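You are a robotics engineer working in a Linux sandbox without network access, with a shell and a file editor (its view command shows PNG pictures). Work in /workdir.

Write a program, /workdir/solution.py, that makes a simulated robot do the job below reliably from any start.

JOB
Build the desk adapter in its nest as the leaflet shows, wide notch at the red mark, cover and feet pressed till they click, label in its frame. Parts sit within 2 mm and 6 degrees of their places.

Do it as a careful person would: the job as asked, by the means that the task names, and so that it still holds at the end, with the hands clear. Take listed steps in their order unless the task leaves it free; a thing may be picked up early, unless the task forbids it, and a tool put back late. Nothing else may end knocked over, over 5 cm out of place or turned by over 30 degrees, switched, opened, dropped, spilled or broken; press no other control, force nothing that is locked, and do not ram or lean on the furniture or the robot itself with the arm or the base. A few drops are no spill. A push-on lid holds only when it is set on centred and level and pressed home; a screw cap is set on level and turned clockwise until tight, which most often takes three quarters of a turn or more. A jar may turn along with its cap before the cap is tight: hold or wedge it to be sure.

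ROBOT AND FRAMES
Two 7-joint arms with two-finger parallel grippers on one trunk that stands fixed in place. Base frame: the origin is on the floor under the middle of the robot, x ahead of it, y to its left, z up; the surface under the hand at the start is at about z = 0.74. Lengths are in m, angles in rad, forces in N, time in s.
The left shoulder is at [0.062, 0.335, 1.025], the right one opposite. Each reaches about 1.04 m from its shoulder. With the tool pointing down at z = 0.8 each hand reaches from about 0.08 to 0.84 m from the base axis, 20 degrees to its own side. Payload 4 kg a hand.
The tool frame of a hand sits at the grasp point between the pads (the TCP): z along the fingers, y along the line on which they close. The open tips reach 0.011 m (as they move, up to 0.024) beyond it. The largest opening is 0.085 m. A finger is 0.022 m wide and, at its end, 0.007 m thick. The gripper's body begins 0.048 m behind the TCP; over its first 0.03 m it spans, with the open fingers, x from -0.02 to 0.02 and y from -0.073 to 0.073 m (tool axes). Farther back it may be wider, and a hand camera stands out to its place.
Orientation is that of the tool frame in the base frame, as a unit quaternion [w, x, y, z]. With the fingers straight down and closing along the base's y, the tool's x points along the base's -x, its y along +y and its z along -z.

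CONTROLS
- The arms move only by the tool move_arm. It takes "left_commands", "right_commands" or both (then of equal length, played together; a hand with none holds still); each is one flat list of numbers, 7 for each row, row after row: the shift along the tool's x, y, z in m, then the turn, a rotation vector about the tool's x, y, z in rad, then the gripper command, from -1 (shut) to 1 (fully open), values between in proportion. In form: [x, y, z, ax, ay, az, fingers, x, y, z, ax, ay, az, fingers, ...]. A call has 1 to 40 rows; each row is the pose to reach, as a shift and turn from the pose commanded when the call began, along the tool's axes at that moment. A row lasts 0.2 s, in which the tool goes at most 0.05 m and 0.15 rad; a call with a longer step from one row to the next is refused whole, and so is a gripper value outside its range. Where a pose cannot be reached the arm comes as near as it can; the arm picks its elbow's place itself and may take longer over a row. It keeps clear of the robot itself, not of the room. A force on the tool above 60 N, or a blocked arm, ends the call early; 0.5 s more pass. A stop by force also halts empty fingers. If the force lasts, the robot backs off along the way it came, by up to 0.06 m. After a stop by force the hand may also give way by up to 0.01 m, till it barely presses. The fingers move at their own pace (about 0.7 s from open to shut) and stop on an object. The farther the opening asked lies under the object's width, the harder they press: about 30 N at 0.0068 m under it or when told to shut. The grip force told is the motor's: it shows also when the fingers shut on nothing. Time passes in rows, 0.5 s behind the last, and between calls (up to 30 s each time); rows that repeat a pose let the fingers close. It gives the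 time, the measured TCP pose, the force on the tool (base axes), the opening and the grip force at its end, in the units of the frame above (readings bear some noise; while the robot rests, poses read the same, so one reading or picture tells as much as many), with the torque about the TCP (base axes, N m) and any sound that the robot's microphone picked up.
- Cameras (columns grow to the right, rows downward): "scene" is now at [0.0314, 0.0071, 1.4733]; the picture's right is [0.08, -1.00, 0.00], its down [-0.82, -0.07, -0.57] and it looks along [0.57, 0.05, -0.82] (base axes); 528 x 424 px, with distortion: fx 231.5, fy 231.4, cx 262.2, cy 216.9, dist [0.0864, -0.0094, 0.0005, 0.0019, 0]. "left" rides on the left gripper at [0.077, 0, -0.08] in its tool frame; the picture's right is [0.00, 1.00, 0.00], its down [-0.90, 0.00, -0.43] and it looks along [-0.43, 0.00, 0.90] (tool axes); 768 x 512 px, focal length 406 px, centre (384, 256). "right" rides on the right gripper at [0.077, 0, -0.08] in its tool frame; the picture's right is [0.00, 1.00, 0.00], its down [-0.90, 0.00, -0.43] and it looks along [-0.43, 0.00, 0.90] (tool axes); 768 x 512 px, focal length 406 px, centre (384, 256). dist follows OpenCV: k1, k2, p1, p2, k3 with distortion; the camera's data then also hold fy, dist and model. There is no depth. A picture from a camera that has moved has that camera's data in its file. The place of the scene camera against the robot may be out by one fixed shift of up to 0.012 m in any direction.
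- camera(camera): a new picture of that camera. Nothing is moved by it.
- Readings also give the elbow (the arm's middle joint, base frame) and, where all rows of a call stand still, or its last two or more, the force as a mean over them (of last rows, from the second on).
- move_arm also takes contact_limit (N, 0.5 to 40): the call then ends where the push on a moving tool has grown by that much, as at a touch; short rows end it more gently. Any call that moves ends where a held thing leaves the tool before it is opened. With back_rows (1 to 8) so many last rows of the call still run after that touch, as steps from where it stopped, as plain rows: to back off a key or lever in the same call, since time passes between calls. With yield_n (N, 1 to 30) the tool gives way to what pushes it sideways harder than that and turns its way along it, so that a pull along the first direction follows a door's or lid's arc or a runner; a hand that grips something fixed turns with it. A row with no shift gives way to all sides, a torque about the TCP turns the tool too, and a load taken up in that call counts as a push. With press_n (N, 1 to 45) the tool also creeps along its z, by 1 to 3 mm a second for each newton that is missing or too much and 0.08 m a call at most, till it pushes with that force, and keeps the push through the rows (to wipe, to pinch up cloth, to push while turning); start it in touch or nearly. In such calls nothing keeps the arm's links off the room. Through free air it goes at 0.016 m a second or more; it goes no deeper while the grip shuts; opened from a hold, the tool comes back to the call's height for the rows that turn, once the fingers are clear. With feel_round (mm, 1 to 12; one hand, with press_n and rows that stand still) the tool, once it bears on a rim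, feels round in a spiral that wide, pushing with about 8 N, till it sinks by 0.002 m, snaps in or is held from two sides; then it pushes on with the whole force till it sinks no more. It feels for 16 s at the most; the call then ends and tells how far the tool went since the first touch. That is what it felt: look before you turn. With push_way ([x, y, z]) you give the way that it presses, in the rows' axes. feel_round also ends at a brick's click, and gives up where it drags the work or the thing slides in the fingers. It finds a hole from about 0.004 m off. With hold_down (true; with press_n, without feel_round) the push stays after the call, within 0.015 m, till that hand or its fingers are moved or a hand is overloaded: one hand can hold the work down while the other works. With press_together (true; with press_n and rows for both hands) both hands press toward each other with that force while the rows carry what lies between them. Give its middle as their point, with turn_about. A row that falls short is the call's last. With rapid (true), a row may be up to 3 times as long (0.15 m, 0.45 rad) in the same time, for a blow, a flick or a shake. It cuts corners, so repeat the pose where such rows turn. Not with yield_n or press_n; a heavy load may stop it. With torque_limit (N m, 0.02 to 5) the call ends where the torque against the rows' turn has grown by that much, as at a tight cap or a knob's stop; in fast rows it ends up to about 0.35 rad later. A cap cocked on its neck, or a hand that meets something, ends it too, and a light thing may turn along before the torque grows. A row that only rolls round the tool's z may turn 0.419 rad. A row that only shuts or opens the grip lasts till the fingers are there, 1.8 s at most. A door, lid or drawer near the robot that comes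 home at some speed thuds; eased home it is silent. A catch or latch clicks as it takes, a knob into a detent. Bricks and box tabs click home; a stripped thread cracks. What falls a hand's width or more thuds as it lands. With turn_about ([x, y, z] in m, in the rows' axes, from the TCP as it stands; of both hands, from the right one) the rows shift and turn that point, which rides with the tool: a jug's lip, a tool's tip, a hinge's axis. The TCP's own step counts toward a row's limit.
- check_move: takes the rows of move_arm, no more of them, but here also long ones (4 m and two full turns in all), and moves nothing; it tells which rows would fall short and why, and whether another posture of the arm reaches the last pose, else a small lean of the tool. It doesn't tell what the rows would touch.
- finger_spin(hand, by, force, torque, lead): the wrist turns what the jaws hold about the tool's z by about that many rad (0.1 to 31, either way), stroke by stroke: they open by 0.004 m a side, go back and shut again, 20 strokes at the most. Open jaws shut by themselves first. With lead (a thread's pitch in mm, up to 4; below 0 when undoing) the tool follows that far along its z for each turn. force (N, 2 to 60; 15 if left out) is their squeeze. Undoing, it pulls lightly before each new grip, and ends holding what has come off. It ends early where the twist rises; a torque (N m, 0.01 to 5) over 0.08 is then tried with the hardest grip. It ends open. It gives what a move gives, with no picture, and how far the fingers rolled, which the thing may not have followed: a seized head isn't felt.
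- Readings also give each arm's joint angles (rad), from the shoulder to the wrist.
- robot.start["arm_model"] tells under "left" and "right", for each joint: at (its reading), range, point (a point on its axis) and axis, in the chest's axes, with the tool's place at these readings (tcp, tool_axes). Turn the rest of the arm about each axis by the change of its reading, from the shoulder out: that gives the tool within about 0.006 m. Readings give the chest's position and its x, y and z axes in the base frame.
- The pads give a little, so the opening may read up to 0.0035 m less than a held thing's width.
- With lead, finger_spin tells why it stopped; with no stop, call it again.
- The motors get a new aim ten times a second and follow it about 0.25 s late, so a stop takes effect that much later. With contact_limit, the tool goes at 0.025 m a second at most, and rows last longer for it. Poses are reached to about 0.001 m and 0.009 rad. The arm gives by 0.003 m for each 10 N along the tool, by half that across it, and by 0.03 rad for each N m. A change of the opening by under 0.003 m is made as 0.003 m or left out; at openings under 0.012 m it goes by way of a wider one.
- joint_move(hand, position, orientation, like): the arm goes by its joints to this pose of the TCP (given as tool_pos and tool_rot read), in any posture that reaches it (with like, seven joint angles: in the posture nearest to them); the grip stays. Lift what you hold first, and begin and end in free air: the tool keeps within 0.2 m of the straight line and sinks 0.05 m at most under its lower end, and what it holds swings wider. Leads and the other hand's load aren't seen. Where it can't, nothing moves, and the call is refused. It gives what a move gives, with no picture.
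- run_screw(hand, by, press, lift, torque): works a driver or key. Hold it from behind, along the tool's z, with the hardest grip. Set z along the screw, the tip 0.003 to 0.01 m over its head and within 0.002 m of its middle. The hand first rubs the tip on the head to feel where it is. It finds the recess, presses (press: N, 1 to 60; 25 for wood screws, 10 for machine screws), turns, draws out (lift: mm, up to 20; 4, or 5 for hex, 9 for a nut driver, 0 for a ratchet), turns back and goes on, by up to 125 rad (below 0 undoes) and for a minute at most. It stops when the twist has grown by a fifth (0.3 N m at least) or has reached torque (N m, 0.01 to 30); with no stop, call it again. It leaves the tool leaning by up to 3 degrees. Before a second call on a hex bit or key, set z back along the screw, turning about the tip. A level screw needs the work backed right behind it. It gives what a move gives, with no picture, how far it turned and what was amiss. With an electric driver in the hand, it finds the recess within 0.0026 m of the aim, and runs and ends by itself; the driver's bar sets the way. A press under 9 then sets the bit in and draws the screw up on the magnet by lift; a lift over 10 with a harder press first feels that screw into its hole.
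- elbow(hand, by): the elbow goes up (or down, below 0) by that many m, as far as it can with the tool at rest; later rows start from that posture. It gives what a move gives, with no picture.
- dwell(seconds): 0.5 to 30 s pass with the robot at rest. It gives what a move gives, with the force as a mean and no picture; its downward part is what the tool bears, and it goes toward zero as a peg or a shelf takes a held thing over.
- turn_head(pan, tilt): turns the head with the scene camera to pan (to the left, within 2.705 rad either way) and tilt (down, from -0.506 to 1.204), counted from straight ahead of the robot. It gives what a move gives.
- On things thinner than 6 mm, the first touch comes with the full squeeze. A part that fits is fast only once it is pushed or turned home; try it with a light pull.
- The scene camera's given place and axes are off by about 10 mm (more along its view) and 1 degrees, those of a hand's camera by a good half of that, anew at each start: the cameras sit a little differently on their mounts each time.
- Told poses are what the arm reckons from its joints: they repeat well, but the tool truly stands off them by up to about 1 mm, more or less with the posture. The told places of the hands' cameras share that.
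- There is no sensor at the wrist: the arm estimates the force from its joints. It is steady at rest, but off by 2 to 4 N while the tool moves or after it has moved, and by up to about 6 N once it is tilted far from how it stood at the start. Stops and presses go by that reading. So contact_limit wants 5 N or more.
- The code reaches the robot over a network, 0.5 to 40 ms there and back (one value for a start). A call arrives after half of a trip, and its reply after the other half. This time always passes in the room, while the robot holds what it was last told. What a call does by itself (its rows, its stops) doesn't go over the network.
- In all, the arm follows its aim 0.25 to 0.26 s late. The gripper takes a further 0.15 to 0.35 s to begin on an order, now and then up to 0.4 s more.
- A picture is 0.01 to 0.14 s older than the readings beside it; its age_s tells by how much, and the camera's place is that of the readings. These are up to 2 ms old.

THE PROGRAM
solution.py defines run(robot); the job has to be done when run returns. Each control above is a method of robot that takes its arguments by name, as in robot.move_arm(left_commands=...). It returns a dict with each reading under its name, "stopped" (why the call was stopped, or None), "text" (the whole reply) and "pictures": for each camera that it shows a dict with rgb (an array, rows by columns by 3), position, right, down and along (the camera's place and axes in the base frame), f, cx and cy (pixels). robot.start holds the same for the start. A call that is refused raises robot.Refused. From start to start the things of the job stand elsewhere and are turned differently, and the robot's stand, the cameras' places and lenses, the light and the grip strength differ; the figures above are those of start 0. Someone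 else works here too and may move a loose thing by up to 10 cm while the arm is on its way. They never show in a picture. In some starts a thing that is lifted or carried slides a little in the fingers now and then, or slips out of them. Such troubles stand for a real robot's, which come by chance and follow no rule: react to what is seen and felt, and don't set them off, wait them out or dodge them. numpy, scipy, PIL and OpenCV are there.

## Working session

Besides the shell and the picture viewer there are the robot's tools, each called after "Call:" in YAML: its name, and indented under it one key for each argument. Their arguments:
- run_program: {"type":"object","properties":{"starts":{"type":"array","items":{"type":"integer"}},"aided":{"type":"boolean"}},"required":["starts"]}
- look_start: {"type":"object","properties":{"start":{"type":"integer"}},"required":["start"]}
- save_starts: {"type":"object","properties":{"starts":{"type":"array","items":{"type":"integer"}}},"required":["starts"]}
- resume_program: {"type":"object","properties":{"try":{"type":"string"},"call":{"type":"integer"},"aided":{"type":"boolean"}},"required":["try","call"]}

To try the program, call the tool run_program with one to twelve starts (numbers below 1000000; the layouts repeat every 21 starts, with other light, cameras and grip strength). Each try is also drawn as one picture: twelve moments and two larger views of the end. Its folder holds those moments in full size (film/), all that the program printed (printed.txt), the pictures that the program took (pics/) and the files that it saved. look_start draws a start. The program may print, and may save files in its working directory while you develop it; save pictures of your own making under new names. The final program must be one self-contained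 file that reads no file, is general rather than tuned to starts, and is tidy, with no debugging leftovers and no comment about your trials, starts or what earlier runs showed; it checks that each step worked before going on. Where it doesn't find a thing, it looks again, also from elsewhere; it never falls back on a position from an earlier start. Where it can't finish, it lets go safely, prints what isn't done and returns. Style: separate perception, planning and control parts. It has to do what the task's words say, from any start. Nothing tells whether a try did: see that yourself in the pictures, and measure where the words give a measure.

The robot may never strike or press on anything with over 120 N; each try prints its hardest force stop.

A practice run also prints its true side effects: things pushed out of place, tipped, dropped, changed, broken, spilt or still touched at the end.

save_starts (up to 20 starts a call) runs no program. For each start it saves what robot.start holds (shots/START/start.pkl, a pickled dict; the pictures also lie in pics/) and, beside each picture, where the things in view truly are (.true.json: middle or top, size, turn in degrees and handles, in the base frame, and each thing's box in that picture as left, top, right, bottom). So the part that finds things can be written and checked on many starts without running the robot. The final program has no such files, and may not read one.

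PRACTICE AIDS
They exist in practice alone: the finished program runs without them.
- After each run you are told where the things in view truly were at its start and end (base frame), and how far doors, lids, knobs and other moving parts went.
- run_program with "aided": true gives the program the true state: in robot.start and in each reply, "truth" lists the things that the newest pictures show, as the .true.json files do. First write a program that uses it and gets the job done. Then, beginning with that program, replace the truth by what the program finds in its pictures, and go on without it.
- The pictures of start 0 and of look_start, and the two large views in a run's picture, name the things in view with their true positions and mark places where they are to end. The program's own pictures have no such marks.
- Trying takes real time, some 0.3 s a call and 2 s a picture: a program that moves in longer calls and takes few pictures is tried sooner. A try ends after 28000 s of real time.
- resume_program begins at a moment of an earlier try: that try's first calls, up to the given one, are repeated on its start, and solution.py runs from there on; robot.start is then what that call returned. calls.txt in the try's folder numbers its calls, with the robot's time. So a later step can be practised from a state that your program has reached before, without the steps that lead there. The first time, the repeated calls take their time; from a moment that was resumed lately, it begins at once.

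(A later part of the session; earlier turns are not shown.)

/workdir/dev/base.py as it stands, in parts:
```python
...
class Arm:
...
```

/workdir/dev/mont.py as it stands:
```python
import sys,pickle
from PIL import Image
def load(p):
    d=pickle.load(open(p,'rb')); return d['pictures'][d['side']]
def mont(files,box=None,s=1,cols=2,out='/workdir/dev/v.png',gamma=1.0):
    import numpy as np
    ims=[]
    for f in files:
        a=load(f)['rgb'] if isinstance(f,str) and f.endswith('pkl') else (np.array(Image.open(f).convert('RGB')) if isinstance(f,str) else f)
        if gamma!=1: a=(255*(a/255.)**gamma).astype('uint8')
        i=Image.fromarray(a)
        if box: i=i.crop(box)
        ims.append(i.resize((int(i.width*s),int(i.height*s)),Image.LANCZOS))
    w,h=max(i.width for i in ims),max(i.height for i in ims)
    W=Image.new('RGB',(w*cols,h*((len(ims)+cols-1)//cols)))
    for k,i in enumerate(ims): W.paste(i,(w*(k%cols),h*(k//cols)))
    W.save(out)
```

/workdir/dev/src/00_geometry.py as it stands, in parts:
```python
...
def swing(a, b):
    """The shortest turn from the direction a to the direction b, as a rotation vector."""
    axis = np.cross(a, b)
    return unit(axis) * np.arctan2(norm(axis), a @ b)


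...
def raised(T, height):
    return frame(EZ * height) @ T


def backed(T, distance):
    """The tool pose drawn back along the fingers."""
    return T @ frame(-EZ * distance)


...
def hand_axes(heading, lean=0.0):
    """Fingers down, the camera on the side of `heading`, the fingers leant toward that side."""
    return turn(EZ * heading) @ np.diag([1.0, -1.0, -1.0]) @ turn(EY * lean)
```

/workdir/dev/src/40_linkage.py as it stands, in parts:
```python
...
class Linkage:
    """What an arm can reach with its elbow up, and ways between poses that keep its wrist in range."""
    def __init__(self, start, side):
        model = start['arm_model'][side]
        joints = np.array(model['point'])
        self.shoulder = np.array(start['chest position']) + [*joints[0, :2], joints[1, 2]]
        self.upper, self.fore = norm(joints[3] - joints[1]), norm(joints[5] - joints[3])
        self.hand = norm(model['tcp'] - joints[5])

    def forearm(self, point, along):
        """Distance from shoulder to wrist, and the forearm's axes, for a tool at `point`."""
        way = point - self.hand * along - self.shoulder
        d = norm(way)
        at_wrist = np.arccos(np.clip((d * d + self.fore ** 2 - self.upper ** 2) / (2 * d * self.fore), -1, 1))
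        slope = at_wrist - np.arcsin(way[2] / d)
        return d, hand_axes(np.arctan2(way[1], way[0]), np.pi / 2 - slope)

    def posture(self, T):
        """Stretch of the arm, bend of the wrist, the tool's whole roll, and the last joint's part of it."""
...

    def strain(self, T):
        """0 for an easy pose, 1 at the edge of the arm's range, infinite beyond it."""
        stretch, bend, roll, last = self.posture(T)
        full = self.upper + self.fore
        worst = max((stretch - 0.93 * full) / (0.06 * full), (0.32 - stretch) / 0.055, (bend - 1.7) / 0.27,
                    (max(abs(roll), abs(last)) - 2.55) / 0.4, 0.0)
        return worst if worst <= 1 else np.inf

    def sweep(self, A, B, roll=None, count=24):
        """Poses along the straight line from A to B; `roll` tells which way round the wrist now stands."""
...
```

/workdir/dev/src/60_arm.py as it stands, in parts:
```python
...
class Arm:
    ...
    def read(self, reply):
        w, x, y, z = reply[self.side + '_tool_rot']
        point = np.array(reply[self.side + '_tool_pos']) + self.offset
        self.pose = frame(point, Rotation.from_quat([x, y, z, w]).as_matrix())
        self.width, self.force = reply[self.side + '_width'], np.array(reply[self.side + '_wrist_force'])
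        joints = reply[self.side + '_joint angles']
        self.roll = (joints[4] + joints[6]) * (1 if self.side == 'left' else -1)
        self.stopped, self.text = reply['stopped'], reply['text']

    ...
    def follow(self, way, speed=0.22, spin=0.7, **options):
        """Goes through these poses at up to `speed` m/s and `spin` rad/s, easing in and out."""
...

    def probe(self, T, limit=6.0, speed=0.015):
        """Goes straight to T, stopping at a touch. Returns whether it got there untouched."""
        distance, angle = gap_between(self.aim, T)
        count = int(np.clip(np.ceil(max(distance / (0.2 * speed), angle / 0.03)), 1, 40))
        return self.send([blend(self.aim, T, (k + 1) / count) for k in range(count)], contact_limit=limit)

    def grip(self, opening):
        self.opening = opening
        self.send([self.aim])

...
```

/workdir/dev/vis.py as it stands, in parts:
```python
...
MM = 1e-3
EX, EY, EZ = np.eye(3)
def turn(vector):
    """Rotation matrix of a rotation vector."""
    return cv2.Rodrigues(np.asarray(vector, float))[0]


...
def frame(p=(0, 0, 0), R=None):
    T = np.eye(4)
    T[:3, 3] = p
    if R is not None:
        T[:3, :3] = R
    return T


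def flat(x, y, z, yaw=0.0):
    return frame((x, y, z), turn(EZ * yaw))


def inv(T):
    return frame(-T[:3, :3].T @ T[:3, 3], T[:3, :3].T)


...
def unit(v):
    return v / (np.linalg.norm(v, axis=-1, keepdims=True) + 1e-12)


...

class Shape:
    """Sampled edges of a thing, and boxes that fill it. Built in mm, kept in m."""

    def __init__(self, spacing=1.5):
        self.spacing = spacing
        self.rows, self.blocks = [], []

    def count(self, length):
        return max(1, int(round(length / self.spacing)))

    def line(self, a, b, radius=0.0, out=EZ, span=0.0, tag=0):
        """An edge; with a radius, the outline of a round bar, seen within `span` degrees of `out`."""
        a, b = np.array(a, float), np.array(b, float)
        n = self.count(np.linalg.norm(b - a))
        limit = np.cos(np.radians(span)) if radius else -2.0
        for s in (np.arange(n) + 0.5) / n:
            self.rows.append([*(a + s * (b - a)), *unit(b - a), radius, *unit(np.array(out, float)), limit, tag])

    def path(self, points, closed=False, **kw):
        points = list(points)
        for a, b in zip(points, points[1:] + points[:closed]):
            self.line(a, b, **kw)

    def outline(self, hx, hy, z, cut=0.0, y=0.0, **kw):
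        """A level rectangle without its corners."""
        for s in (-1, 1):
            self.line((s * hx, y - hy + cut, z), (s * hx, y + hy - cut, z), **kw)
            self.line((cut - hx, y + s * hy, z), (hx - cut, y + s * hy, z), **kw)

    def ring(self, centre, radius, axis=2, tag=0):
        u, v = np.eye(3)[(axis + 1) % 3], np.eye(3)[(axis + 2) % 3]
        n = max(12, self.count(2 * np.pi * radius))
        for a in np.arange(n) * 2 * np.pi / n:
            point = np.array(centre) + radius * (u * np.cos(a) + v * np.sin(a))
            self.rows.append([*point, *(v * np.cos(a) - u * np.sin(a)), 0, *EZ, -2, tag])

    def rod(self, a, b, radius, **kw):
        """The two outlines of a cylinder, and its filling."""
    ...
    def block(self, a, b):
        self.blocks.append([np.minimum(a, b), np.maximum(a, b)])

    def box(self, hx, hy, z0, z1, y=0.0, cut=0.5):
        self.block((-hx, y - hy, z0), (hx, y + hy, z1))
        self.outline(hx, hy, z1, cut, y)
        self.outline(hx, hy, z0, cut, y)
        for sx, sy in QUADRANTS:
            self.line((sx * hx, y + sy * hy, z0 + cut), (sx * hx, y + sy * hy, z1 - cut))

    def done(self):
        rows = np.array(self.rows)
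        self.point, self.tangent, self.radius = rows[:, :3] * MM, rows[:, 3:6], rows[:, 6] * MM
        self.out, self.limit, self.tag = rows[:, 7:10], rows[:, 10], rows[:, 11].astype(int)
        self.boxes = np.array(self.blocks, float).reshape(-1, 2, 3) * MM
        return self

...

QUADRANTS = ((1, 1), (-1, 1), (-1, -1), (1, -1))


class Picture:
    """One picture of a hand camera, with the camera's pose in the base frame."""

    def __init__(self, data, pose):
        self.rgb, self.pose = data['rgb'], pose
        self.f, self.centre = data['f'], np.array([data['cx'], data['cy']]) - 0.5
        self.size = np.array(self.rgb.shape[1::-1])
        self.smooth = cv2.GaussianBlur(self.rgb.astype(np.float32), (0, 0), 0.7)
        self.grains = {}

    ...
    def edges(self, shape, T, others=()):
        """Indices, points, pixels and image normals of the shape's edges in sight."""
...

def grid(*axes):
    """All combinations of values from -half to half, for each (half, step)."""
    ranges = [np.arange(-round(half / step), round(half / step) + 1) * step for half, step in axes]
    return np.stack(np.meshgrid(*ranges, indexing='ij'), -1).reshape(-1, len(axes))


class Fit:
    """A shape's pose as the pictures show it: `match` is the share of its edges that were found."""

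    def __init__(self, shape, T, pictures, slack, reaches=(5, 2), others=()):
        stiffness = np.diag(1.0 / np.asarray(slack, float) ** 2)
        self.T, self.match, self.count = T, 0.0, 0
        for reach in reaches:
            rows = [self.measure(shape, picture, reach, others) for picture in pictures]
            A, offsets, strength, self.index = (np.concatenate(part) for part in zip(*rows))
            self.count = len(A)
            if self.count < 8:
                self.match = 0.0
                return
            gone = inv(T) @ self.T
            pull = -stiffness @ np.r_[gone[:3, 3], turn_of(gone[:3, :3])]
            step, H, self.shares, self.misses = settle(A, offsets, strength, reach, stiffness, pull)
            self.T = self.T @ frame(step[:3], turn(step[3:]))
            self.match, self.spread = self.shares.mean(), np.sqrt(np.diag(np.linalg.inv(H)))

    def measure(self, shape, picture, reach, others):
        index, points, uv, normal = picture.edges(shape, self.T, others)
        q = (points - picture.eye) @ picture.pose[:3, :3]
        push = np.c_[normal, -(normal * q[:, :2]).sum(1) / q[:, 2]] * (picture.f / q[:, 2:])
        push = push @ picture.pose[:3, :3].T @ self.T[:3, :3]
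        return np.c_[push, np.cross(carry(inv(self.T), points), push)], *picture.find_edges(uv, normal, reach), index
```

```bash
cd /workdir/dev; python - <<'EOF'
v=open('vis.py').read()
shape=v[v.index('class Shape:'):v.index('QUADRANTS = ((1')].rstrip()+'\n'
pic=v[v.index('class Picture:'):]
g0,g1=pic.index('def grid('),pic.index('class Fit:')
pic=pic[:g0]+pic[g1:]
pic=pic.replace('''    def __init__(self, data, pose):
        self.rgb, self.pose = data['rgb'], pose
''','''    def __init__(self, data, tool, mount, width):
        self.rgb, self.tool, self.pose, self.width = data['rgb'], tool, tool @ mount, width
''').replace('np.linalg.norm','norm')
open('src/10_shape.py','w').write('# ========================================================================================== Models\n\n\n'+shape.replace('np.linalg.norm','norm'))
open('src/20_vision.py','w').write('# ====================================================================================== Perception\n\n\n'+pic)
EOF
cat > src/11_models.py <<'EOF'
WIDEST = 0.085
MOUNT = frame((0.077, 0, -0.0797), turn(-EY * 0.4449) @ turn(EZ * np.pi / 2))


def tip_beyond(width):
    """How far the finger tips reach beyond the TCP at this opening."""
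    return 0.0241 - 0.055 + np.sqrt(0.055 ** 2 - (width / 2 - 0.0062) ** 2)


def finger_shape(width):
    s = Shape(0.8)
    end, half, corner = tip_beyond(width) / MM + 1.0, 10.93, 5.12
    root, bend = end - 37.5, end - corner
    for side in (-1, 1):
        inner, seam, outer = (side * (width / MM / 2 + depth) for depth in (0.12, 1.66, 6.76))
        s.block((-half, inner + side * 0.2, root), (half, outer - side * 0.2, bend))
        s.block((corner - half, inner + side * 0.2, root), (half - corner, outer - side * 0.2, end))
        s.block((-7, outer, root - 25), (7, outer + side * 7, end - 14))
        for x, y in ((half, outer), (half, seam), (-half, inner)):
            s.line((x, y, root + 1), (x, y, bend))
        s.line((corner - half, inner, end), (half - corner, inner, end))
        s.line((half, seam + side * 0.5, root), (half, outer - side * 0.5, root))
        s.line((half - 1, inner, root), (1 - half, inner, root))
        s.line((half - corner, inner + side, bend), (half - corner, outer - side, bend), corner, (1, 0, 1), 45)
        s.path([(corner - half - corner * np.cos(a), inner, bend + corner * np.sin(a)) for a in np.arange(5) * np.pi / 8])
    return s.done()


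def nest_shape():
    s = Shape(2.0)
    s.slab(58, 86, 0, 12, 2.4)
    for quadrant in QUADRANTS:
        m = np.array([*quadrant, 1])
        for x, y, z in ((31.4, 64.2, 21.9), (29.4, 62.3, 12)):
            s.path(m * [(x, 35.8, z), (40.9, 35.8, z), (40.9, 73.5, z), (13.85, 73.5, z), (13.85, y, z), (x, y, z)], True)
        s.path(m * [(29.4, 35.8, 18.9), (29.4, 62.3, 18.9), (13.85, 62.3, 18.9)])
        for x, y, z in ((31.4, 64.2, 21.9), (29.4, 62.3, 18.9)):
            s.block(m * (x, 35.8, 12), m * (40.9, 73.5, z))
            s.block(m * (13.85, y, 12), m * (40.9, 73.5, z))
        s.ring(m * (49.3, 76.7, 12.7), 4.05)
        s.ring(m * (49.3, 76.7, 14.1), 1.4)
    s.outline(11.2, 8, 17.9, 2, 73.1)
    s.block((-11.2, 65.1, 12), (11.2, 81.1, 17.9))
    return s.done()


def shell_shape():
    s = Shape()
    s.block((-28, -61, 0), (28, 61, 3.6))
    for k, notch, pocket in ((1, 10.76, 12.5), (-1, 6.65, 8.5)):
        s.block((k * 25.9, -57.5, 0), (k * 29, 57.5, 18))
        s.line((k * 29, -57.5, 18), (k * 29, 57.5, 18))
        s.line((k * 25.9, -58.9, 18), (k * 25.9, 58.9, 18))
        s.line((k * 25.9, -38.6, 3.6), (k * 25.9, 38.6, 3.6))
        s.line((k * 27, -57.5, 2), (k * 27, 57.5, 2), 2, (k, 0, -1), 45)
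        s.line((-24.5, k * 60, 2), (24.5, k * 60, 2), 2, (0, k, -1), 45)
        s.block((-notch, k * 58.9, 0), (notch, k * 62, 9.5))
        s.path([(-notch, k * 58.9, 9.5), (notch, k * 58.9, 9.5), (notch, k * 62, 9.5), (-notch, k * 62, 9.5)], True, tag=END)
        s.block((-25.9, k * 42.6, 0), (25.9, k * 44.8, 12.3))
        s.block((-25.9, k * 38.6, 0), (25.9, k * 42.6, 7.1))
        for y, z in ((42.6, 12.3), (44.8, 12.3), (38.6, 7.1), (38.6, 3.6), (42.6, 7.1)):
            s.line((-25.9, k * y, z), (25.9, k * y, z))
        for j in (1, -1):
            m = np.array([j, k, 1])
            s.block(m * (notch, 58.9, 0), m * (27.8, 62, 18))
            s.line(m * (25.9, 58.9, 18), m * (notch, 58.9, 18))
            s.path(m * [(notch, 62, 18), (24.5, 62, 18), (27.7, 60.7, 18), (29, 57.5, 18)])
            s.path(m * [(notch, 58.9, 9.5), (notch, 58.9, 18), (notch, 62, 18), (notch, 62, 9.5)], tag=END)
            s.block(m * (pocket, 44.8, 0), m * (pocket + 2.35, 58.9, 14.1))
            for x in (pocket, pocket + 2.35):
                s.line(m * (x, 44.8, 14.1), m * (x, 58.9, 14.1), tag=END)
            s.line(m * (24.5, 57.5, 2), m * (24.5, 57.5, 17), 4.5, (j, k, 0), 45)
    return s.done()


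def channel_shape():
    s = Shape()
    s.block((-25.5, -38, 0), (25.5, 38, 1))
    for k in (1, -1):
        s.block((k * 24.5, -38, 0), (k * 25.5, 38, 24))
        for x, z in ((25.5, 24), (24.5, 24), (25.5, 0), (24.5, 1)):
            s.line((k * x, -38, z), (k * x, 38, z))
        s.line((-25.5, k * 38, 1), (25.5, k * 38, 1))
        for x in (-25.5, -24.5, 24.5, 25.5):
            s.line((x, k * 38, 1), (x, k * 38, 24))
    return s.done()


def board_shape():
    s = Shape(1.2)
    s.block((-23.5, -42, 0), (23.5, 42, 1.6))
    s.outline(23.5, 42, 1.6, 0.5)
    s.block((-16.7, -10.9, 1.6), (16.7, 11.2, 20.5))
    s.block((-9, -15.2, 4.6), (9, 15.6, 17.4))
    for k in (1, -1):
        s.line((k * 16.2, -8.3, 20), (k * 16.2, 8.7, 20), 1, (k, 0, 1), 45)
        for half, y, z in ((16.2, 9.5, 21), (15.2, 11.05, 20.8), (9, 15.4, 17.4)):
            s.line((-half, 0.2 + k * y, z), (half, 0.2 + k * y, z))
        for x in (-17.2, 17.2):
            s.line((x, 0.2 + k * 9.5, 3.6), (x, 0.2 + k * 9.5, 19))
    s.rod((-16.7, 34, 7.6), (16.55, 34, 7.6), 5.9, tag=END)
    for x in (-16.7, 16.55):
        s.ring((x, 34, 7.6), 5.9, axis=0, tag=END)
    for x in (-14.03, -3.1, 7.83):
        s.rod((x, -34.8, 1.6), (x, -34.8, 13), 4.27, tag=END)
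        s.ring((x, -34.8, 13), 3.04, tag=END)
    return s.done()


def plug_shape(half, nose, facing):
    s = Shape(0.8)
    s.box(half, 6.7, 0, 24, cut=1.0)
    back, front = facing * 6.7, facing * 9.6
    s.block((-nose, 0, 9.5), (nose, front, 21))
    s.path([(-nose, front, 9.5), (-nose, front, 21), (nose, front, 21), (nose, front, 9.5)], True, tag=END)
    s.line((-nose, back, 21), (nose, back, 21), tag=END)
    for x in (-nose, nose):
        s.path([(x, back, 9.5), (x, back, 21), (x, front, 21)], tag=END)
    return s.done()


def box_shape(hx, hy, height, spacing=1.0):
    s = Shape(spacing)
    s.box(hx, hy, 0, height)
    return s.done()


def cover_shape():
    s = Shape()
    s.block((-27, -60, 4.5), (27, 60, 20))
    s.block((-29, -58, 0), (29, 58, 18))
    s.block((-25, -62, 4.5), (25, 62, 18))
    for k, notch in ((1, 10.76), (-1, 6.9)):
        s.line((k * 27, -58, 18), (k * 27, 58, 18), 2, (k, 0, 1), 45)
        s.line((-25, k * 60, 18), (25, k * 60, 18), 2, (0, k, 1), 45)
        s.line((k * 29, -58, 0.1), (k * 29, 58, 0.1))
        s.line((-notch, k * 62, 4.3), (notch, k * 62, 4.3), tag=END)
        for j in (1, -1):
            m = np.array([j, k, 1])
            s.block(m * (notch, 59, 0), m * (27.8, 62, 5.5))
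            s.path(m * [(notch, 62, 4.3), (notch, 62, 0.1), (25, 62, 0.1)], tag=END)
            s.line(m * (25, 58, 1), m * (25, 58, 18), 4, (j, k, 0), 45)
            s.ring(m * (19.14, 49.33, 20), 5.9)
            s.ring(m * (19.14, 49.33, 20), 2.4)
    s.outline(18, 29.3, 20, 0.5)
    s.outline(19, 30.3, 20, 0.5)
    return s.done()


END = 1
EOF
python - <<'EOF'
p='/workdir/dev/src/10_shape.py'; s=open(p).read()
s=s.replace('''    def done(self):''','''    def slab(self, hx, hy, z0, z1, fillet):
        """A box with rounded upper edges."""
        self.block((-hx, -hy, z0), (hx, hy, z1 - fillet))
        self.block((fillet - hx, fillet - hy, z0), (hx - fillet, hy - fillet, z1))
        self.outline(hx, hy, z0 + 0.3, 4)
        for k in (-1, 1):
            x, y, z = k * (hx - fillet), k * (hy - fillet), z1 - fillet
            self.line((x, 4 - hy, z), (x, hy - 4, z), fillet, (k, 0, 1), 45)
            self.line((4 - hx, y, z), (hx - 4, y, z), fillet, (0, k, 1), 45)

    def done(self):''')
open(p,'w').write(s)
EOF
cat > build.py <<'EOF'
"""python build.py [tail.py]: joins src/*.py (and a dev tail) into solution.py"""
import sys,glob
def source(): return '\n\n'.join(open(f).read().rstrip('\n')+'\n' for f in sorted(glob.glob('/workdir/dev/src/*.py')))
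if __name__=='__main__':
    s=source()+''.join('\n\n'+open(t).read() for t in sys.argv[1:])
    compile(s,'solution.py','exec'); open('/workdir/solution.py','w').write(s); print(s.count('\n'),'lines')
EOF
cat > lib.py <<'EOF'
"""dev: all of src in this namespace"""
import sys,pickle,glob,json,os,time
sys.path.insert(0,'/workdir/dev')
import build as _b
exec(compile(_b.source(),'/workdir/dev/_all.py','exec')); open('/workdir/dev/_all.py','w').write(_b.source())
from mont import mont
np.set_printoptions(precision=3,suppress=True,linewidth=170)
def toolpose(c):
    u,_,vt=np.linalg.svd(np.stack([c['right'],c['down'],c['along']],1)); return frame(c['position'],u@vt)@inv(MOUNT)
def overlay(p,items,s=3,gamma=0.7,pad=15,others=(),box=None):
    E=[p.edges(sh,T,others) for sh,T in items]; U=np.concatenate([e[2] for e in E])
    if box: lo,hi=np.array(box[:2]),np.array(box[2:])
    else: lo=np.maximum(U.min(0)-pad,0).astype(int); hi=np.minimum(U.max(0)+pad,p.size).astype(int)
    im=cv2.resize((255*(p.rgb[lo[1]:hi[1],lo[0]:hi[0]]/255.)**gamma).astype('u1'),None,fx=s,fy=s,interpolation=cv2.INTER_CUBIC)
    for e,col in zip(E,itertools.cycle([(255,0,0),(0,255,255),(255,0,255),(255,255,0)])):
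        for u in e[2]: cv2.circle(im,tuple((((u-lo+0.5)*s-0.5)*16).astype(int).tolist()),12,col,-1,cv2.LINE_AA,4)
    return im
EOF
cat > x_label1.py <<'EOF'
import pickle
np.set_printoptions(precision=4,suppress=True,linewidth=170)
def truth(r,name): return [t for t in r.get('truth',{}) if t['name']==name] if isinstance(r.get('truth'),list) else r.get('truth')
def lookfrom(eye,target,up):
    z=unit(np.array(target)-eye); x=unit(np.cross(z,up)); return frame(eye,np.stack([x,np.cross(z,x),z],1))@inv(MOUNT)
def go(a,T,**k):
    ok=a.follow(a.linkage.sweep(a.aim,T,a.roll),**k); print(a.side,'go',ok,a.pose[:3,3],a.stopped,a.force,round(a.width,4)); return ok
def run(robot):
    L,R=Arm(robot,'left'),Arm(robot,'right')
    def both(n):
        for a in (L,R):
            r=robot.camera(camera=a.side); 
        print(n,[t for t in r['truth'] if 'label' in t['name']])
    lab=flat(0.529,0.361,0.8155,-88*DEG)
    TL=frame((0.50,0.47,0.93),hand_axes(100*DEG,-25*DEG)); print(L.linkage.posture(TL))
    go(L,TL)
    G=frame((0.010,-0.025,0),np.stack([-EY,EZ,-EX],1))
    T=lab@G; print(np.linalg.det(T[:3,:3]),R.linkage.posture(T),R.linkage.posture(T@frame(R=turn(EZ*np.pi))))
    R.opening=0.03
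    go(R,raised(backed(T,0.07),0.12)); go(R,backed(T,0.07),speed=0.1); both('before')
    print(R.probe(T,8,0.025),R.stopped); both('around')
    R.grip(0.0); print(R.text); both('gripped')
    for k,d in enumerate((0.006,0.015,0.03,0.05)):
        go(R,lab@frame((0,-d,d/3))@G,speed=0.03); both('pull%d'%k)
    T2=raised(R.aim,0.03); go(R,T2); 
    go(R,T2@frame(R=turn(EZ*0.8))); both('rolled')
    go(R,T2); R.grip(0.02); both('opened')
EOF
python build.py x_label1.py; python - <<'EOF'
from lib import *
print(MOUNT)
s=pickle.load(open('../shots/0/start.pkl','rb')); K=Linkage(s,'right')
lab=flat(0.529,0.361,0.8155,-88*DEG); G=frame((0.010,-0.025,0),np.stack([-EY,EZ,-EX],1)); T=lab@G
print(T,np.linalg.det(T[:3,:3]),K.posture(T),K.posture(T@frame(R=turn(EZ*np.pi))))
for f in (nest_shape,shell_shape,channel_shape,board_shape,cover_shape): print(len(f().point))
EOF
```

```text
650 lines
[[ 0.    -0.903 -0.43   0.077]
 [ 1.     0.     0.     0.   ]
 [ 0.    -0.43   0.903 -0.08 ]
 [ 0.     0.     0.     1.   ]]
[[-0.999  0.    -0.035  0.504]
 [-0.035  0.     0.999  0.35 ]
 [ 0.     1.     0.     0.816]
 [ 0.     0.     0.     1.   ]] 1.0000000000000002 (np.float64(0.6233041248303705), np.float64(1.238235315503441), np.float64(-2.1007666884920466), np.float64(-1.0975685897449328)) (np.float64(0.6233041248303705), np.float64(1.238235315503441), np.float64(1.0408259650977463), np.float64(2.0440240638448604))
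1286
1310
596
654
895
```

```bash
cd /workdir/dev; sed -i 's/frame((0.010,-0.025,0)/frame((0.026,-0.025,0)/' x_label1.py; python build.py x_label1.py
```

```text
650 lines
```

Call:
run_program:
  starts: [0]
  aided: true

```text
start 0: the program ran to its end; ended at 27 s after 31 calls; force stops 0; side effects: none; picture: runs/009_start0/film.png
truly, at the start (base frame, m): lower shell middle [0.424, -0.122, 0.749], turned 119.0 degrees; shield channel middle [0.697, -0.167, 0.752], turned -123.0 degrees; finished circuit board middle [0.403, -0.001, 0.75], turned 62.0 degrees; grey inlet middle [0.737, 0.03, 0.752], turned 7.0 degrees; orange output block middle [0.737, -0.069, 0.752], turned 153.0 degrees; blue thermal pad middle [0.706, 0.192, 0.759], turned -88.0 degrees; copper shield can middle [0.538, -0.197, 0.752], turned 22.0 degrees; rating label middle [0.529, 0.361, 0.816], turned -88.0 degrees; desk adapter cover middle [0.416, 0.137, 0.75], turned 26.0 degrees; rubber foot middle [0.584, 0.256, 0.746], turned -26.0 degrees; rubber foot middle [0.602, -0.015, 0.746], turned 26.0 degrees; rubber foot middle [0.503, 0.225, 0.746], turned -3.0 degrees; rubber foot middle [0.721, 0.37, 0.746], turned -37.0 degrees; label feeder middle [0.584, 0.362, 0.777], turned -88.0 degrees; brown capacitor middle [0.596, 0.521, 0.764], turned -90.0 degrees; mains inlet middle [0.532, 0.508, 0.758], turned -90.0 degrees
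truly, at the end (base frame, m): lower shell middle [0.424, -0.122, 0.749], turned 119.0 degrees; shield channel middle [0.697, -0.167, 0.752], turned -123.0 degrees; finished circuit board middle [0.403, -0.001, 0.75], turned 62.0 degrees; grey inlet middle [0.737, 0.03, 0.752], turned 7.0 degrees; orange output block middle [0.737, -0.069, 0.752], turned 153.0 degrees; blue thermal pad middle [0.706, 0.192, 0.759], turned -88.0 degrees; copper shield can middle [0.538, -0.197, 0.752], turned 22.0 degrees; rating label middle [0.529, 0.362, 0.815], turned -89.0 degrees; desk adapter cover middle [0.416, 0.137, 0.75], turned 26.0 degrees; rubber foot middle [0.602, -0.015, 0.746], turned 26.0 degrees; rubber foot middle [0.503, 0.225, 0.746], turned -3.0 degrees; rubber foot middle [0.721, 0.37, 0.746], turned -37.0 degrees; label feeder middle [0.584, 0.363, 0.777], turned -89.0 degrees; mains inlet middle [0.532, 0.508, 0.758], turned -90.0 degrees; green capacitor middle [0.532, 0.553, 0.76], turned -90.0 degrees; brown capacitor middle [0.596, 0.521, 0.764], turned -90.0 degrees
': -88.0, 'tilt': 0, 'foot_top_z': [0.74, 0.815]}]
right go False [0.5292 0.269  0.8268] stopped in row 6 (right hand): the arm was blocked (upper arm on something outside); the commanded pose is now the measured one [2.  1.1 0.1] 0.0
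pull0 [{'name': 'rating label', 'centre': [0.529, 0.361, 0.816], 'size': [0.034, 0.056, 0.0], 'yaw': -88.0, 'tilt': 0, 'foot_top_z': [0.815, 0.816]}, {'name': 'label feeder', 'centre': [0.584, 0.362, 0.777], 'size': [0.12, 0.118, 0.075], 'yaw': -88.0, 'tilt': 0, 'foot_top_z': [0.74, 0.815]}]
right go False [0.5035 0.3224 0.8267] stopped in row 14 (right hand): the arm was blocked (upper arm on something outside); the commanded pose is now the measured one [ 0.9 -0.2 -0.9] 0.0
pull1 [{'name': 'rating label', 'centre': [0.529, 0.362, 0.815], 'size': [0.034, 0.056, 0.0], 'yaw': -89.0, 'tilt': 1, 'foot_top_z': [0.814, 0.816]}, {'name': 'label feeder', 'centre': [0.584, 0.363, 0.777], 'size': [0.12, 0.118, 0.075], 'yaw': -89.0, 'tilt': 0, 'foot_top_z': [0.74, 0.815]}]
right go False [0.4815 0.3295 0.8295] None [ 2.1 -0.7  0.3] 0.0
pull2 [{'name': 'rating label', 'centre': [0.529, 0.362, 0.815], 'size': [0.034, 0.056, 0.0], 'yaw': -89.0, 'tilt': 1, 'foot_top_z': [0.814, 0.816]}, {'name': 'label feeder', 'centre': [0.584, 0.363, 0.777], 'size': [0.12, 0.118, 0.075], 'yaw': -89.0, 'tilt': 0, 'foot_top_z': [0.74, 0.815]}]
right go False [0.4495 0.3346 0.8276] None [ 2.7 -1.3 -1.9] 0.0
pull3 [{'name': 'rating label', 'centre': [0.529, 0.362, 0.815], 'size': [0.034, 0.056, 0.0], 'yaw': -89.0, 'tilt': 1, 'foot_top_z': [0.814, 0.816]}, {'name': 'label feeder', 'centre': [0.584, 0.363, 0.777], 'size': [0.12, 0.118, 0.075], 'yaw': -89.0, 'tilt': 0, 'foot_top_z': [0.74, 0.815]}]
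right go True [0.4494 0.3346 0.8574] None [ 1.6 -1.6 -2.6] 0.0
right go True [0.4493 0.3345 0.8579] None [ 2.3  0.4 -1.6] 0.0
rolled [{'name': 'rating label', 'centre': [0.529, 0.362, 0.815], 'size': [0.034, 0.056, 0.0], 'yaw': -89.0, 'tilt': 1, 'foot_top_z': [0.814, 0.816]}, {'name': 'label feeder', 'centre': [0.584, 0.363, 0.777], 'size': [0.12, 0.118, 0.075], 'yaw': -89.0, 'tilt': 0, 'foot_top_z': [0.74, 0.815]}]
right go True [0.4502 0.3345 0.8577] None [ 1.1  0.2 -0.9] 0.0
opened [{'name': 'rating label', 'centre': [0.529, 0.362, 0.815], 'size': [0.034, 0.056, 0.0], 'yaw': -89.0, 'tilt': 1, 'foot_top_z': [0.814, 0.816]}, {'name': 'label feeder', 'centre': [0.584, 0.363, 0.777], 'size': [0.12, 0.118, 0.075], 'yaw': -89.0, 'tilt': 0, 'foot_top_z': [0.74, 0.815]}]
```

```bash
cd /workdir; cut -c1-260 runs/009_start0/printed.txt | head -40
```

```text
(np.float64(0.5300039828754443), np.float64(1.2217817170110847), np.float64(-1.4099971246030631), np.float64(-0.9824140843797724))
left go True [0.5004 0.4702 0.9303] None [-0.2 -0.7  3.4] 0.0851
1.0000000000000002 (np.float64(0.6143424046568571), np.float64(1.2655450645647464), np.float64(-2.1351213228477754), np.float64(-1.120269246994137)) (np.float64(0.6143424046568571), np.float64(1.2655450645647464), np.float64(1.0064713307420177), np.float64(2.0
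right go True [0.507  0.2644 0.9357] None [ 0.7 -1.8 -1.1] 0.0296
right go False [0.5146 0.2616 0.825 ] None [ 0.8  0.8 -0.2] 0.0296
before [{'name': 'rating label', 'centre': [0.529, 0.361, 0.816], 'size': [0.034, 0.056, 0.0], 'yaw': -88.0, 'tilt': 0, 'foot_top_z': [0.815, 0.816]}, {'name': 'label feeder', 'centre': [0.584, 0.362, 0.777], 'size': [0.12, 0.118, 0.075], 'yaw': -88.0, 'tilt':
False stopped in row 3 (right hand): the arm was blocked (upper arm on something outside); the commanded pose is now the measured one
around [{'name': 'rating label', 'centre': [0.529, 0.361, 0.816], 'size': [0.034, 0.056, 0.0], 'yaw': -88.0, 'tilt': 0, 'foot_top_z': [0.815, 0.816]}, {'name': 'label feeder', 'centre': [0.584, 0.362, 0.777], 'size': [0.12, 0.118, 0.075], 'yaw': -88.0, 'tilt':
clock: 11.1
left_tool_pos: [0.5005, 0.4701, 0.9304]
left_tool_rot: [0.164, 0.628, 0.748, -0.138]
left_wrist_force: [-0.2, 0.2, 2.5]
left_mean force: [-0.06, 0.18, 2.53]
left_ft_torque: [0.04, -0.04, -0.07]
left_width: 0.0851
left_gripper_force: 0.0
left_joint angles: [-0.379, 0.585, 0.307, 1.559, -0.574, 1.292, -0.85]
left_elbow: [0.2761, 0.422, 1.3739]
right_tool_pos: [0.5223, 0.2603, 0.8243]
right_tool_rot: [0.006, -0.013, 0.708, 0.706]
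right_wrist_force: [1.3, -1.3, -0.4]
right_mean force: [1.22, -1.29, -0.41]
right_ft_torque: [0.39, 0.09, -0.53]
right_width: 0.0
right_gripper_force: 23.8
right_joint angles: [0.0, 2.142, -1.803, 1.316, 0.754, 0.354, 3.014]
right_elbow: [0.417, -0.344, 0.803]
right joints allow a turn about the tool's z of: [6.283, -0.175]
the right upper arm leant on something, up to 10 N
chest position: [-0.0003, 0.0001, 1.0248]
chest axes: [[1.0, 0.0, 0.0002], [0.0, 1.0, 0.0], [-0.0002, 0.0, 1.0]]
head pan, tilt: [0.08, 0.96]
hardest press of base, trunk or arm so far: 64 N
stops so far: 1
gripped [{'name': 'rating label', 'centre': [0.529, 0.361, 0.816], 'size': [0.034, 0.056, 0.0], 'yaw': -88.0, 'tilt': 0, 'foot_top_z': [0.815, 0.816]}, {'name': 'label feeder', 'centre': [0.584, 0.362, 0.777], 'size': [0.12, 0.118, 0.075], 'yaw': -88.0, 'tilt'
right go False [0.5292 0.269  0.8268] stopped in row 6 (right hand): the arm was blocked (upper arm on something outside); the commanded pose is now the measured one [2.  1.1 0.1] 0.0
pull0 [{'name': 'rating label', 'centre': [0.529, 0.361, 0.816], 'size': [0.034, 0.056, 0.0], 'yaw': -88.0, 'tilt': 0, 'foot_top_z': [0.815, 0.816]}, {'name': 'label feeder', 'centre': [0.584, 0.362, 0.777], 'size': [0.12, 0.118, 0.075], 'yaw': -88.0, 'tilt': 
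right go False [0.5035 0.3224 0.8267] stopped in row 14 (right hand): the arm was blocked (upper arm on something outside); the commanded pose is now the measured one [ 0.9 -0.2 -0.9] 0.0
pull1 [{'name': 'rating label', 'centre': [0.529, 0.362, 0.815], 'size': [0.034, 0.056, 0.0], 'yaw': -89.0, 'tilt': 1, 'foot_top_z': [0.814, 0.816]}, {'name': 'label feeder', 'centre': [0.584, 0.363, 0.777], 'size': [0.12, 0.118, 0.075], 'yaw': -89.0, 'tilt': 
right go False [0.4815 0.3295 0.8295] None [ 2.1 -0.7  0.3] 0.0
```

View /workdir/runs/009_start0/film.png

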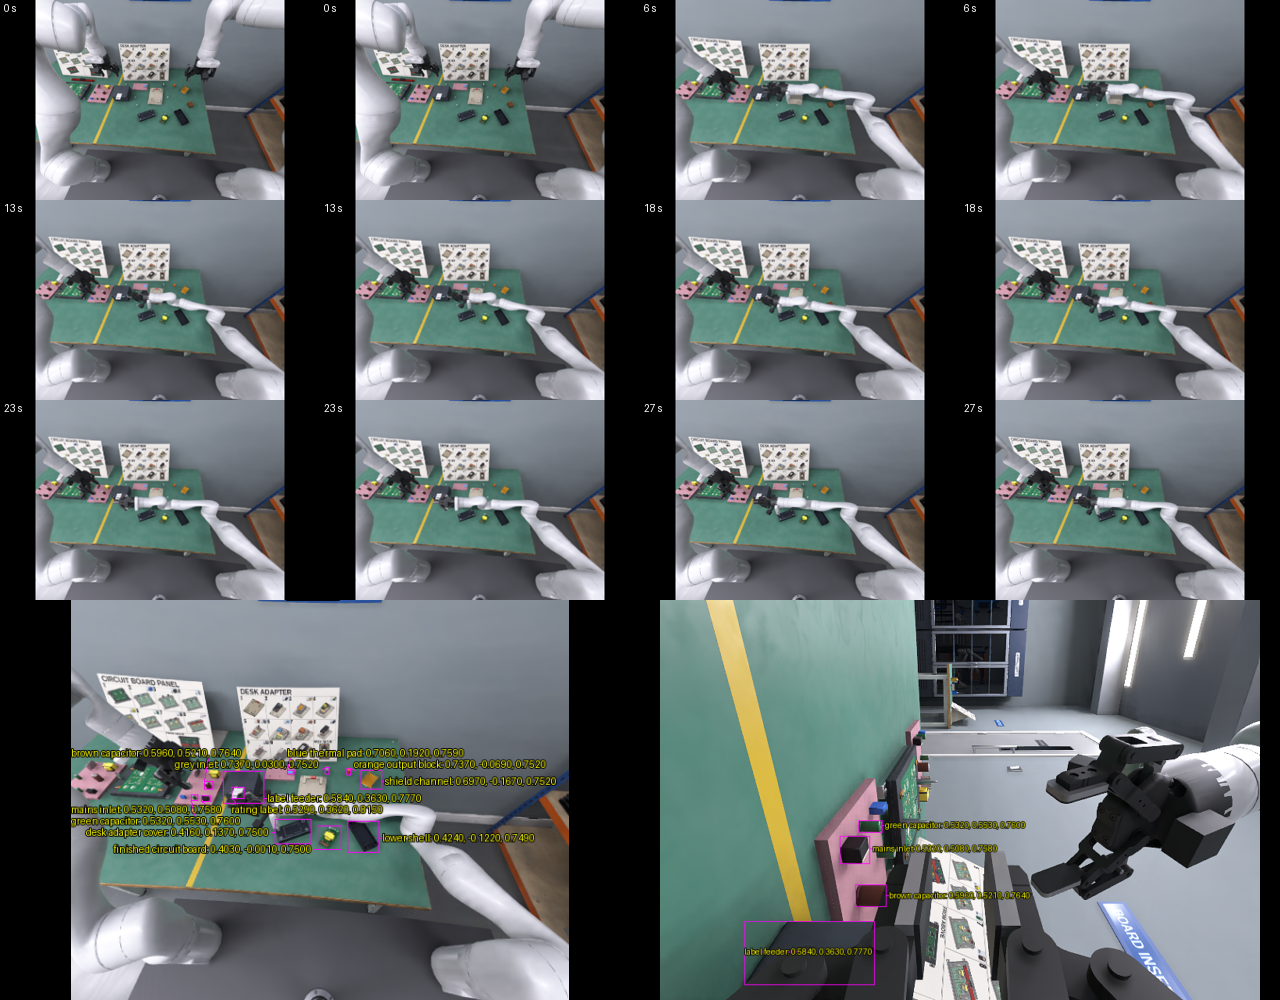

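```bash
cd /workdir/dev
python - <<'EOF'
s=open('x_label1.py').read()
s=s.replace('''def go(a,T,**k):
    ok=a.follow(a.linkage.sweep(a.aim,T,a.roll),**k); print(a.side,'go',ok,a.pose[:3,3],a.stopped,a.force,round(a.width,4)); return ok
''','''def go(a,T,**k):
    way=a.linkage.sweep(a.aim,T,a.roll); n=int(norm(swing(a.aim[:3,2],T[:3,2]))/0.5)+1
    for part in np.array_split(np.array(way),n):
        ok=a.follow(list(part),**k); el=[l for l in a.text.split('\\n') if l.startswith(a.side+'_elbow') or l.startswith(a.side+'_joint')]
        print(a.side,'go',ok,a.pose[:3,3],a.stopped,a.force,round(a.width,4),el)
        if not ok: raise SystemExit
        if n>1:
            r=a.robot.elbow(hand=a.side,by=0.4); a.read(r); print('  elbow',r['clock'],r[a.side+'_elbow'],r[a.side+'_joint angles'],a.pose[:3,3],r['stopped'],r['text'][-200:].split('\\n')[-2:])
    return ok
''').replace("if 'label' in t['name']])","if 'rating' in t['name']])")
open('x_label1.py','w').write(s)
EOF
python build.py x_label1.py
```

```text
657 lines
```

Call:
run_program:
  starts: [0]
  aided: true

```text
start 0: the program ran to its end; ended at 17 s after 10 calls; force stops 0; side effects: none; picture: runs/010_start0/film.png
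truly, at the start (base frame, m): lower shell middle [0.424, -0.122, 0.749], turned 119.0 degrees; shield channel middle [0.697, -0.167, 0.752], turned -123.0 degrees; finished circuit board middle [0.403, -0.001, 0.75], turned 62.0 degrees; grey inlet middle [0.737, 0.03, 0.752], turned 7.0 degrees; orange output block middle [0.737, -0.069, 0.752], turned 153.0 degrees; blue thermal pad middle [0.706, 0.192, 0.759], turned -88.0 degrees; copper shield can middle [0.538, -0.197, 0.752], turned 22.0 degrees; rating label middle [0.529, 0.361, 0.816], turned -88.0 degrees; desk adapter cover middle [0.416, 0.137, 0.75], turned 26.0 degrees; rubber foot middle [0.584, 0.256, 0.746], turned -26.0 degrees; rubber foot middle [0.602, -0.015, 0.746], turned 26.0 degrees; rubber foot middle [0.503, 0.225, 0.746], turned -3.0 degrees; rubber foot middle [0.721, 0.37, 0.746], turned -37.0 degrees; label feeder middle [0.584, 0.362, 0.777], turned -88.0 degrees; brown capacitor middle [0.596, 0.521, 0.764], turned -90.0 degrees; mains inlet middle [0.532, 0.508, 0.758], turned -90.0 degrees
truly, at the end (base frame, m): lower shell middle [0.424, -0.122, 0.749], turned 119.0 degrees; shield channel middle [0.697, -0.167, 0.752], turned -123.0 degrees; finished circuit board middle [0.403, -0.001, 0.75], turned 62.0 degrees; grey inlet middle [0.737, 0.03, 0.752], turned 7.0 degrees; orange output block middle [0.737, -0.069, 0.752], turned 153.0 degrees; blue thermal pad middle [0.706, 0.192, 0.759], turned -88.0 degrees; rating label middle [0.529, 0.361, 0.816], turned -88.0 degrees; desk adapter cover middle [0.416, 0.137, 0.75], turned 26.0 degrees; rubber foot middle [0.584, 0.256, 0.746], turned -26.0 degrees; rubber foot middle [0.503, 0.225, 0.746], turned -3.0 degrees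; rubber foot middle [0.721, 0.37, 0.746], turned -37.0 degrees; label feeder middle [0.584, 0.362, 0.777], turned -88.0 degrees; mains inlet middle [0.532, 0.508, 0.758], turned -90.0 degrees; green capacitor middle [0.532, 0.553, 0.76], turned -90.0 degrees; brown capacitor middle [0.596, 0.521, 0.764], turned -90.0 degrees; small parts holder middle [0.705, 0.237, 0.749], turned -88.0 degrees
(np.float64(0.5300039828754443), np.float64(1.2217817170110847), np.float64(-1.4099971246030631), np.float64(-0.9824140843797724))
left go True [0.5004 0.4702 0.9303] None [-0.2 -0.7  3.4] 0.0851 ['left_joint angles: [-0.379, 0.586, 0.307, 1.559, -0.574, 1.292, -0.848]', 'left_elbow: [0.2759, 0.4218, 1.3739]']
1.0000000000000002 (np.float64(0.6143424046568571), np.float64(1.2655450645647464), np.float64(-2.1351213228477754), np.float64(-1.120269246994137)) (np.float64(0.6143424046568571), np.float64(1.2655450645647464), np.float64(1.0064713307420177), np.float64(2.021323406595656))
right go True [ 0.5158 -0.0734  1.012 ] None [ 1.9 -0.7  0.3] 0.0296 ['right_joint angles: [-0.175, 0.6, -0.853, 1.412, 0.157, 1.136, 2.62]', 'right_elbow: [0.289, -0.378, 1.375]']
  elbow 6.6 [0.2471, -0.3019, 1.4009] [0.178, 0.469, -0.223, 1.433, -0.244, 1.147, 2.936] [ 0.5153 -0.0738  1.0111] None ['chest axes: [[1.0, 0.0, 0.0], [0.0, 1.0, 0.0], [0.0, 0.0, 1.0]]', 'head pan, tilt: [0.08, 0.96]']
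right go True [0.5126 0.0393 0.9859] None [ 2.1 -0.2  0.4] 0.0296 ['right_joint angles: [-0.126, 0.686, -0.763, 1.571, -0.339, 0.737, 3.012]', 'right_elbow: [0.32, -0.37, 1.353]']
  elbow 9.2 [0.32, -0.37, 1.353] [-0.127, 0.688, -0.764, 1.571, -0.34, 0.737, 3.014] [0.5126 0.039  0.9857] None ['chest axes: [[1.0, 0.0, 0.0], [0.0, 1.0, 0.0], [0.0, 0.0, 1.0]]', 'head pan, tilt: [0.08, 0.96]']
right go True [0.5099 0.1512 0.961 ] None [1.9 0.5 1.3] 0.0296 ['right_joint angles: [-0.211, 1.21, -1.241, 1.632, -0.044, 0.295, 2.941]', 'right_elbow: [0.4409, -0.4211, 1.1791]']
  elbow 11.9 [0.4389, -0.4181, 1.186] [-0.204, 1.194, -1.216, 1.63, -0.136, 0.298, 3.019] [0.51   0.1517 0.9611] None ['chest axes: [[1.0, 0.0, 0.0], [0.0, 1.0, 0.0], [0.0, 0.0, 1.0]]', 'head pan, tilt: [0.08, 0.96]']
right go True [0.5072 0.2643 0.9347] None [ 0.7 -1.3 -1.1] 0.0296 ['right_joint angles: [-0.03, 1.841, -1.635, 1.456, 0.426, 0.195, 2.993]', 'right_elbow: [0.467, -0.354, 0.918]']
  elbow 14.7 [0.4681, -0.3549, 0.9242] [-0.033, 1.827, -1.614, 1.457, 0.321, 0.188, 3.081] [0.5076 0.2639 0.9352] None ['chest axes: [[1.0, 0.0, 0.0], [0.0, 1.0, 0.0], [0.0, 0.0, 1.0]]', 'head pan, tilt: [0.08, 0.96]']
right go False [0.5125 0.2622 0.8227] None [ 1.  -0.7  0.1] 0.0296 ['right_joint angles: [0.002, 2.14, -1.787, 1.321, 0.714, 0.36, 3.04]', 'right_elbow: [0.4181, -0.3429, 0.803]']
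```

```bash
cd /workdir/dev; python - <<'EOF'
p='src/40_linkage.py'; s=open(p).read()
s=s.replace('''        self.hand = norm(model['tcp'] - joints[5])
''','''        self.hand, self.sense = norm(model['tcp'] - joints[5]), -np.sign(model['axis'][0][2])
''')
s=s.replace('''    def strain(self, T):''','''    def angles(self, T):
        """The joint angles for T with the elbow up."""
        stretch, bend, roll, last = self.posture(T)
        axes = self.forearm(T[:3, 3], T[:3, 2])[1]
        elbow = T[:3, 3] - self.hand * T[:3, 2] - self.fore * axes[:, 2] - self.shoulder
        rise = np.arccos(np.clip(elbow[2] / self.upper, -1, 1))
        fold = np.arccos(np.clip(unit(elbow) @ axes[:, 2], -1, 1))
        heading = np.arctan2(axes[0, 1], -axes[1, 1])
        if T[:3, 2] @ axes[:, 0] > 0 and abs(roll - last) < np.pi / 2:
            bend = -bend
        return [float(a) for a in (-self.sense * heading, rise, 0, fold, self.sense * (roll - last), bend, self.sense * last)]

    def strain(self, T):''')
open(p,'w').write(s)
p='src/60_arm.py'; s=open(p).read()
s=s.replace("(1 if self.side == 'left' else -1)","self.linkage.sense\n        self.elbow = np.array(reply[self.side + '_elbow'])")
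s=s.replace('''    def probe(self''','''    def unfold(self, T):
        """Goes to T by the joints, ending with the elbow up. Only for free air."""
        x, y, z, w = Rotation.from_matrix(T[:3, :3]).as_quat().tolist()
        try:
            self.read(self.robot.joint_move(hand=self.side, position=T[:3, 3].tolist(), orientation=[w, x, y, z],
                                            like=self.linkage.angles(T)))
        except self.robot.Refused:
            return False
        self.aim = self.pose
        return not self.stopped

    def probe(self''')
open(p,'w').write(s)
s=open('x_label1.py').read()
s=s.replace("go(R,raised(backed(T,0.07),0.12));","H=raised(backed(T,0.07),0.14); print(R.linkage.angles(H),R.unfold(H),R.text);")
open('x_label1.py','w').write(s)
EOF
python - <<'EOF'
from lib import *
s=pickle.load(open('../shots/0/start.pkl','rb'))
L={k:Linkage(s,k) for k in('left','right')}
for f in sorted(glob.glob('../runs/006_start0/*.pkl'))[::4]:
    d=pickle.load(open(f,'rb')); k=d['side']; r=d['last']; T=toolpose(d['pictures'][k]); print(k,np.array(L[k].angles(T)),r[k+'_joint angles'])
EOF
python build.py x_label1.py
```

```text
right [0.412 1.167 0.    0.6   0.136 1.265 2.229] [0.471, 1.168, 0.232, 0.606, -0.091, 1.265, 2.307]
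left [ 0.603  0.642  0.     1.776 -0.364  0.731 -1.421] [0.583, 0.642, -0.021, 1.775, -0.38, 0.73, -1.398]
right [ 0.059  0.758  0.     1.558 -0.396  0.977 -0.992] [0.283, 0.777, 0.375, 1.569, -0.665, 1.084, -0.778]
right [0.303 0.953 0.    1.076 0.158 0.997 2.189] [0.41, 0.958, 0.246, 1.082, -0.084, 0.995, 2.332]
left [ 0.274  0.405  0.     2.249 -0.357  0.355 -2.006] [0.326, 0.403, 0.073, 2.248, -0.859, 0.382, -1.501]
left [-0.031  0.535  0.     1.653 -0.004  0.959 -1.53 ] [0.419, 0.607, 0.71, 1.669, -0.447, 1.042, -1.127]
left [ 0.424  0.901  0.     1.075  0.003  1.173 -1.206] [0.497, 0.902, 0.173, 1.077, -0.143, 1.183, -1.115]
left [0.395 0.916 0.    1.041 0.008 1.187 1.961] [0.159, 0.991, -0.578, 1.023, 0.508, 1.257, 1.686]
right [ 0.31   0.565  0.     1.881 -0.353  0.778 -1.108] [0.627, 0.593, 0.459, 1.895, -0.658, 0.895, -0.819]
681 lines
```

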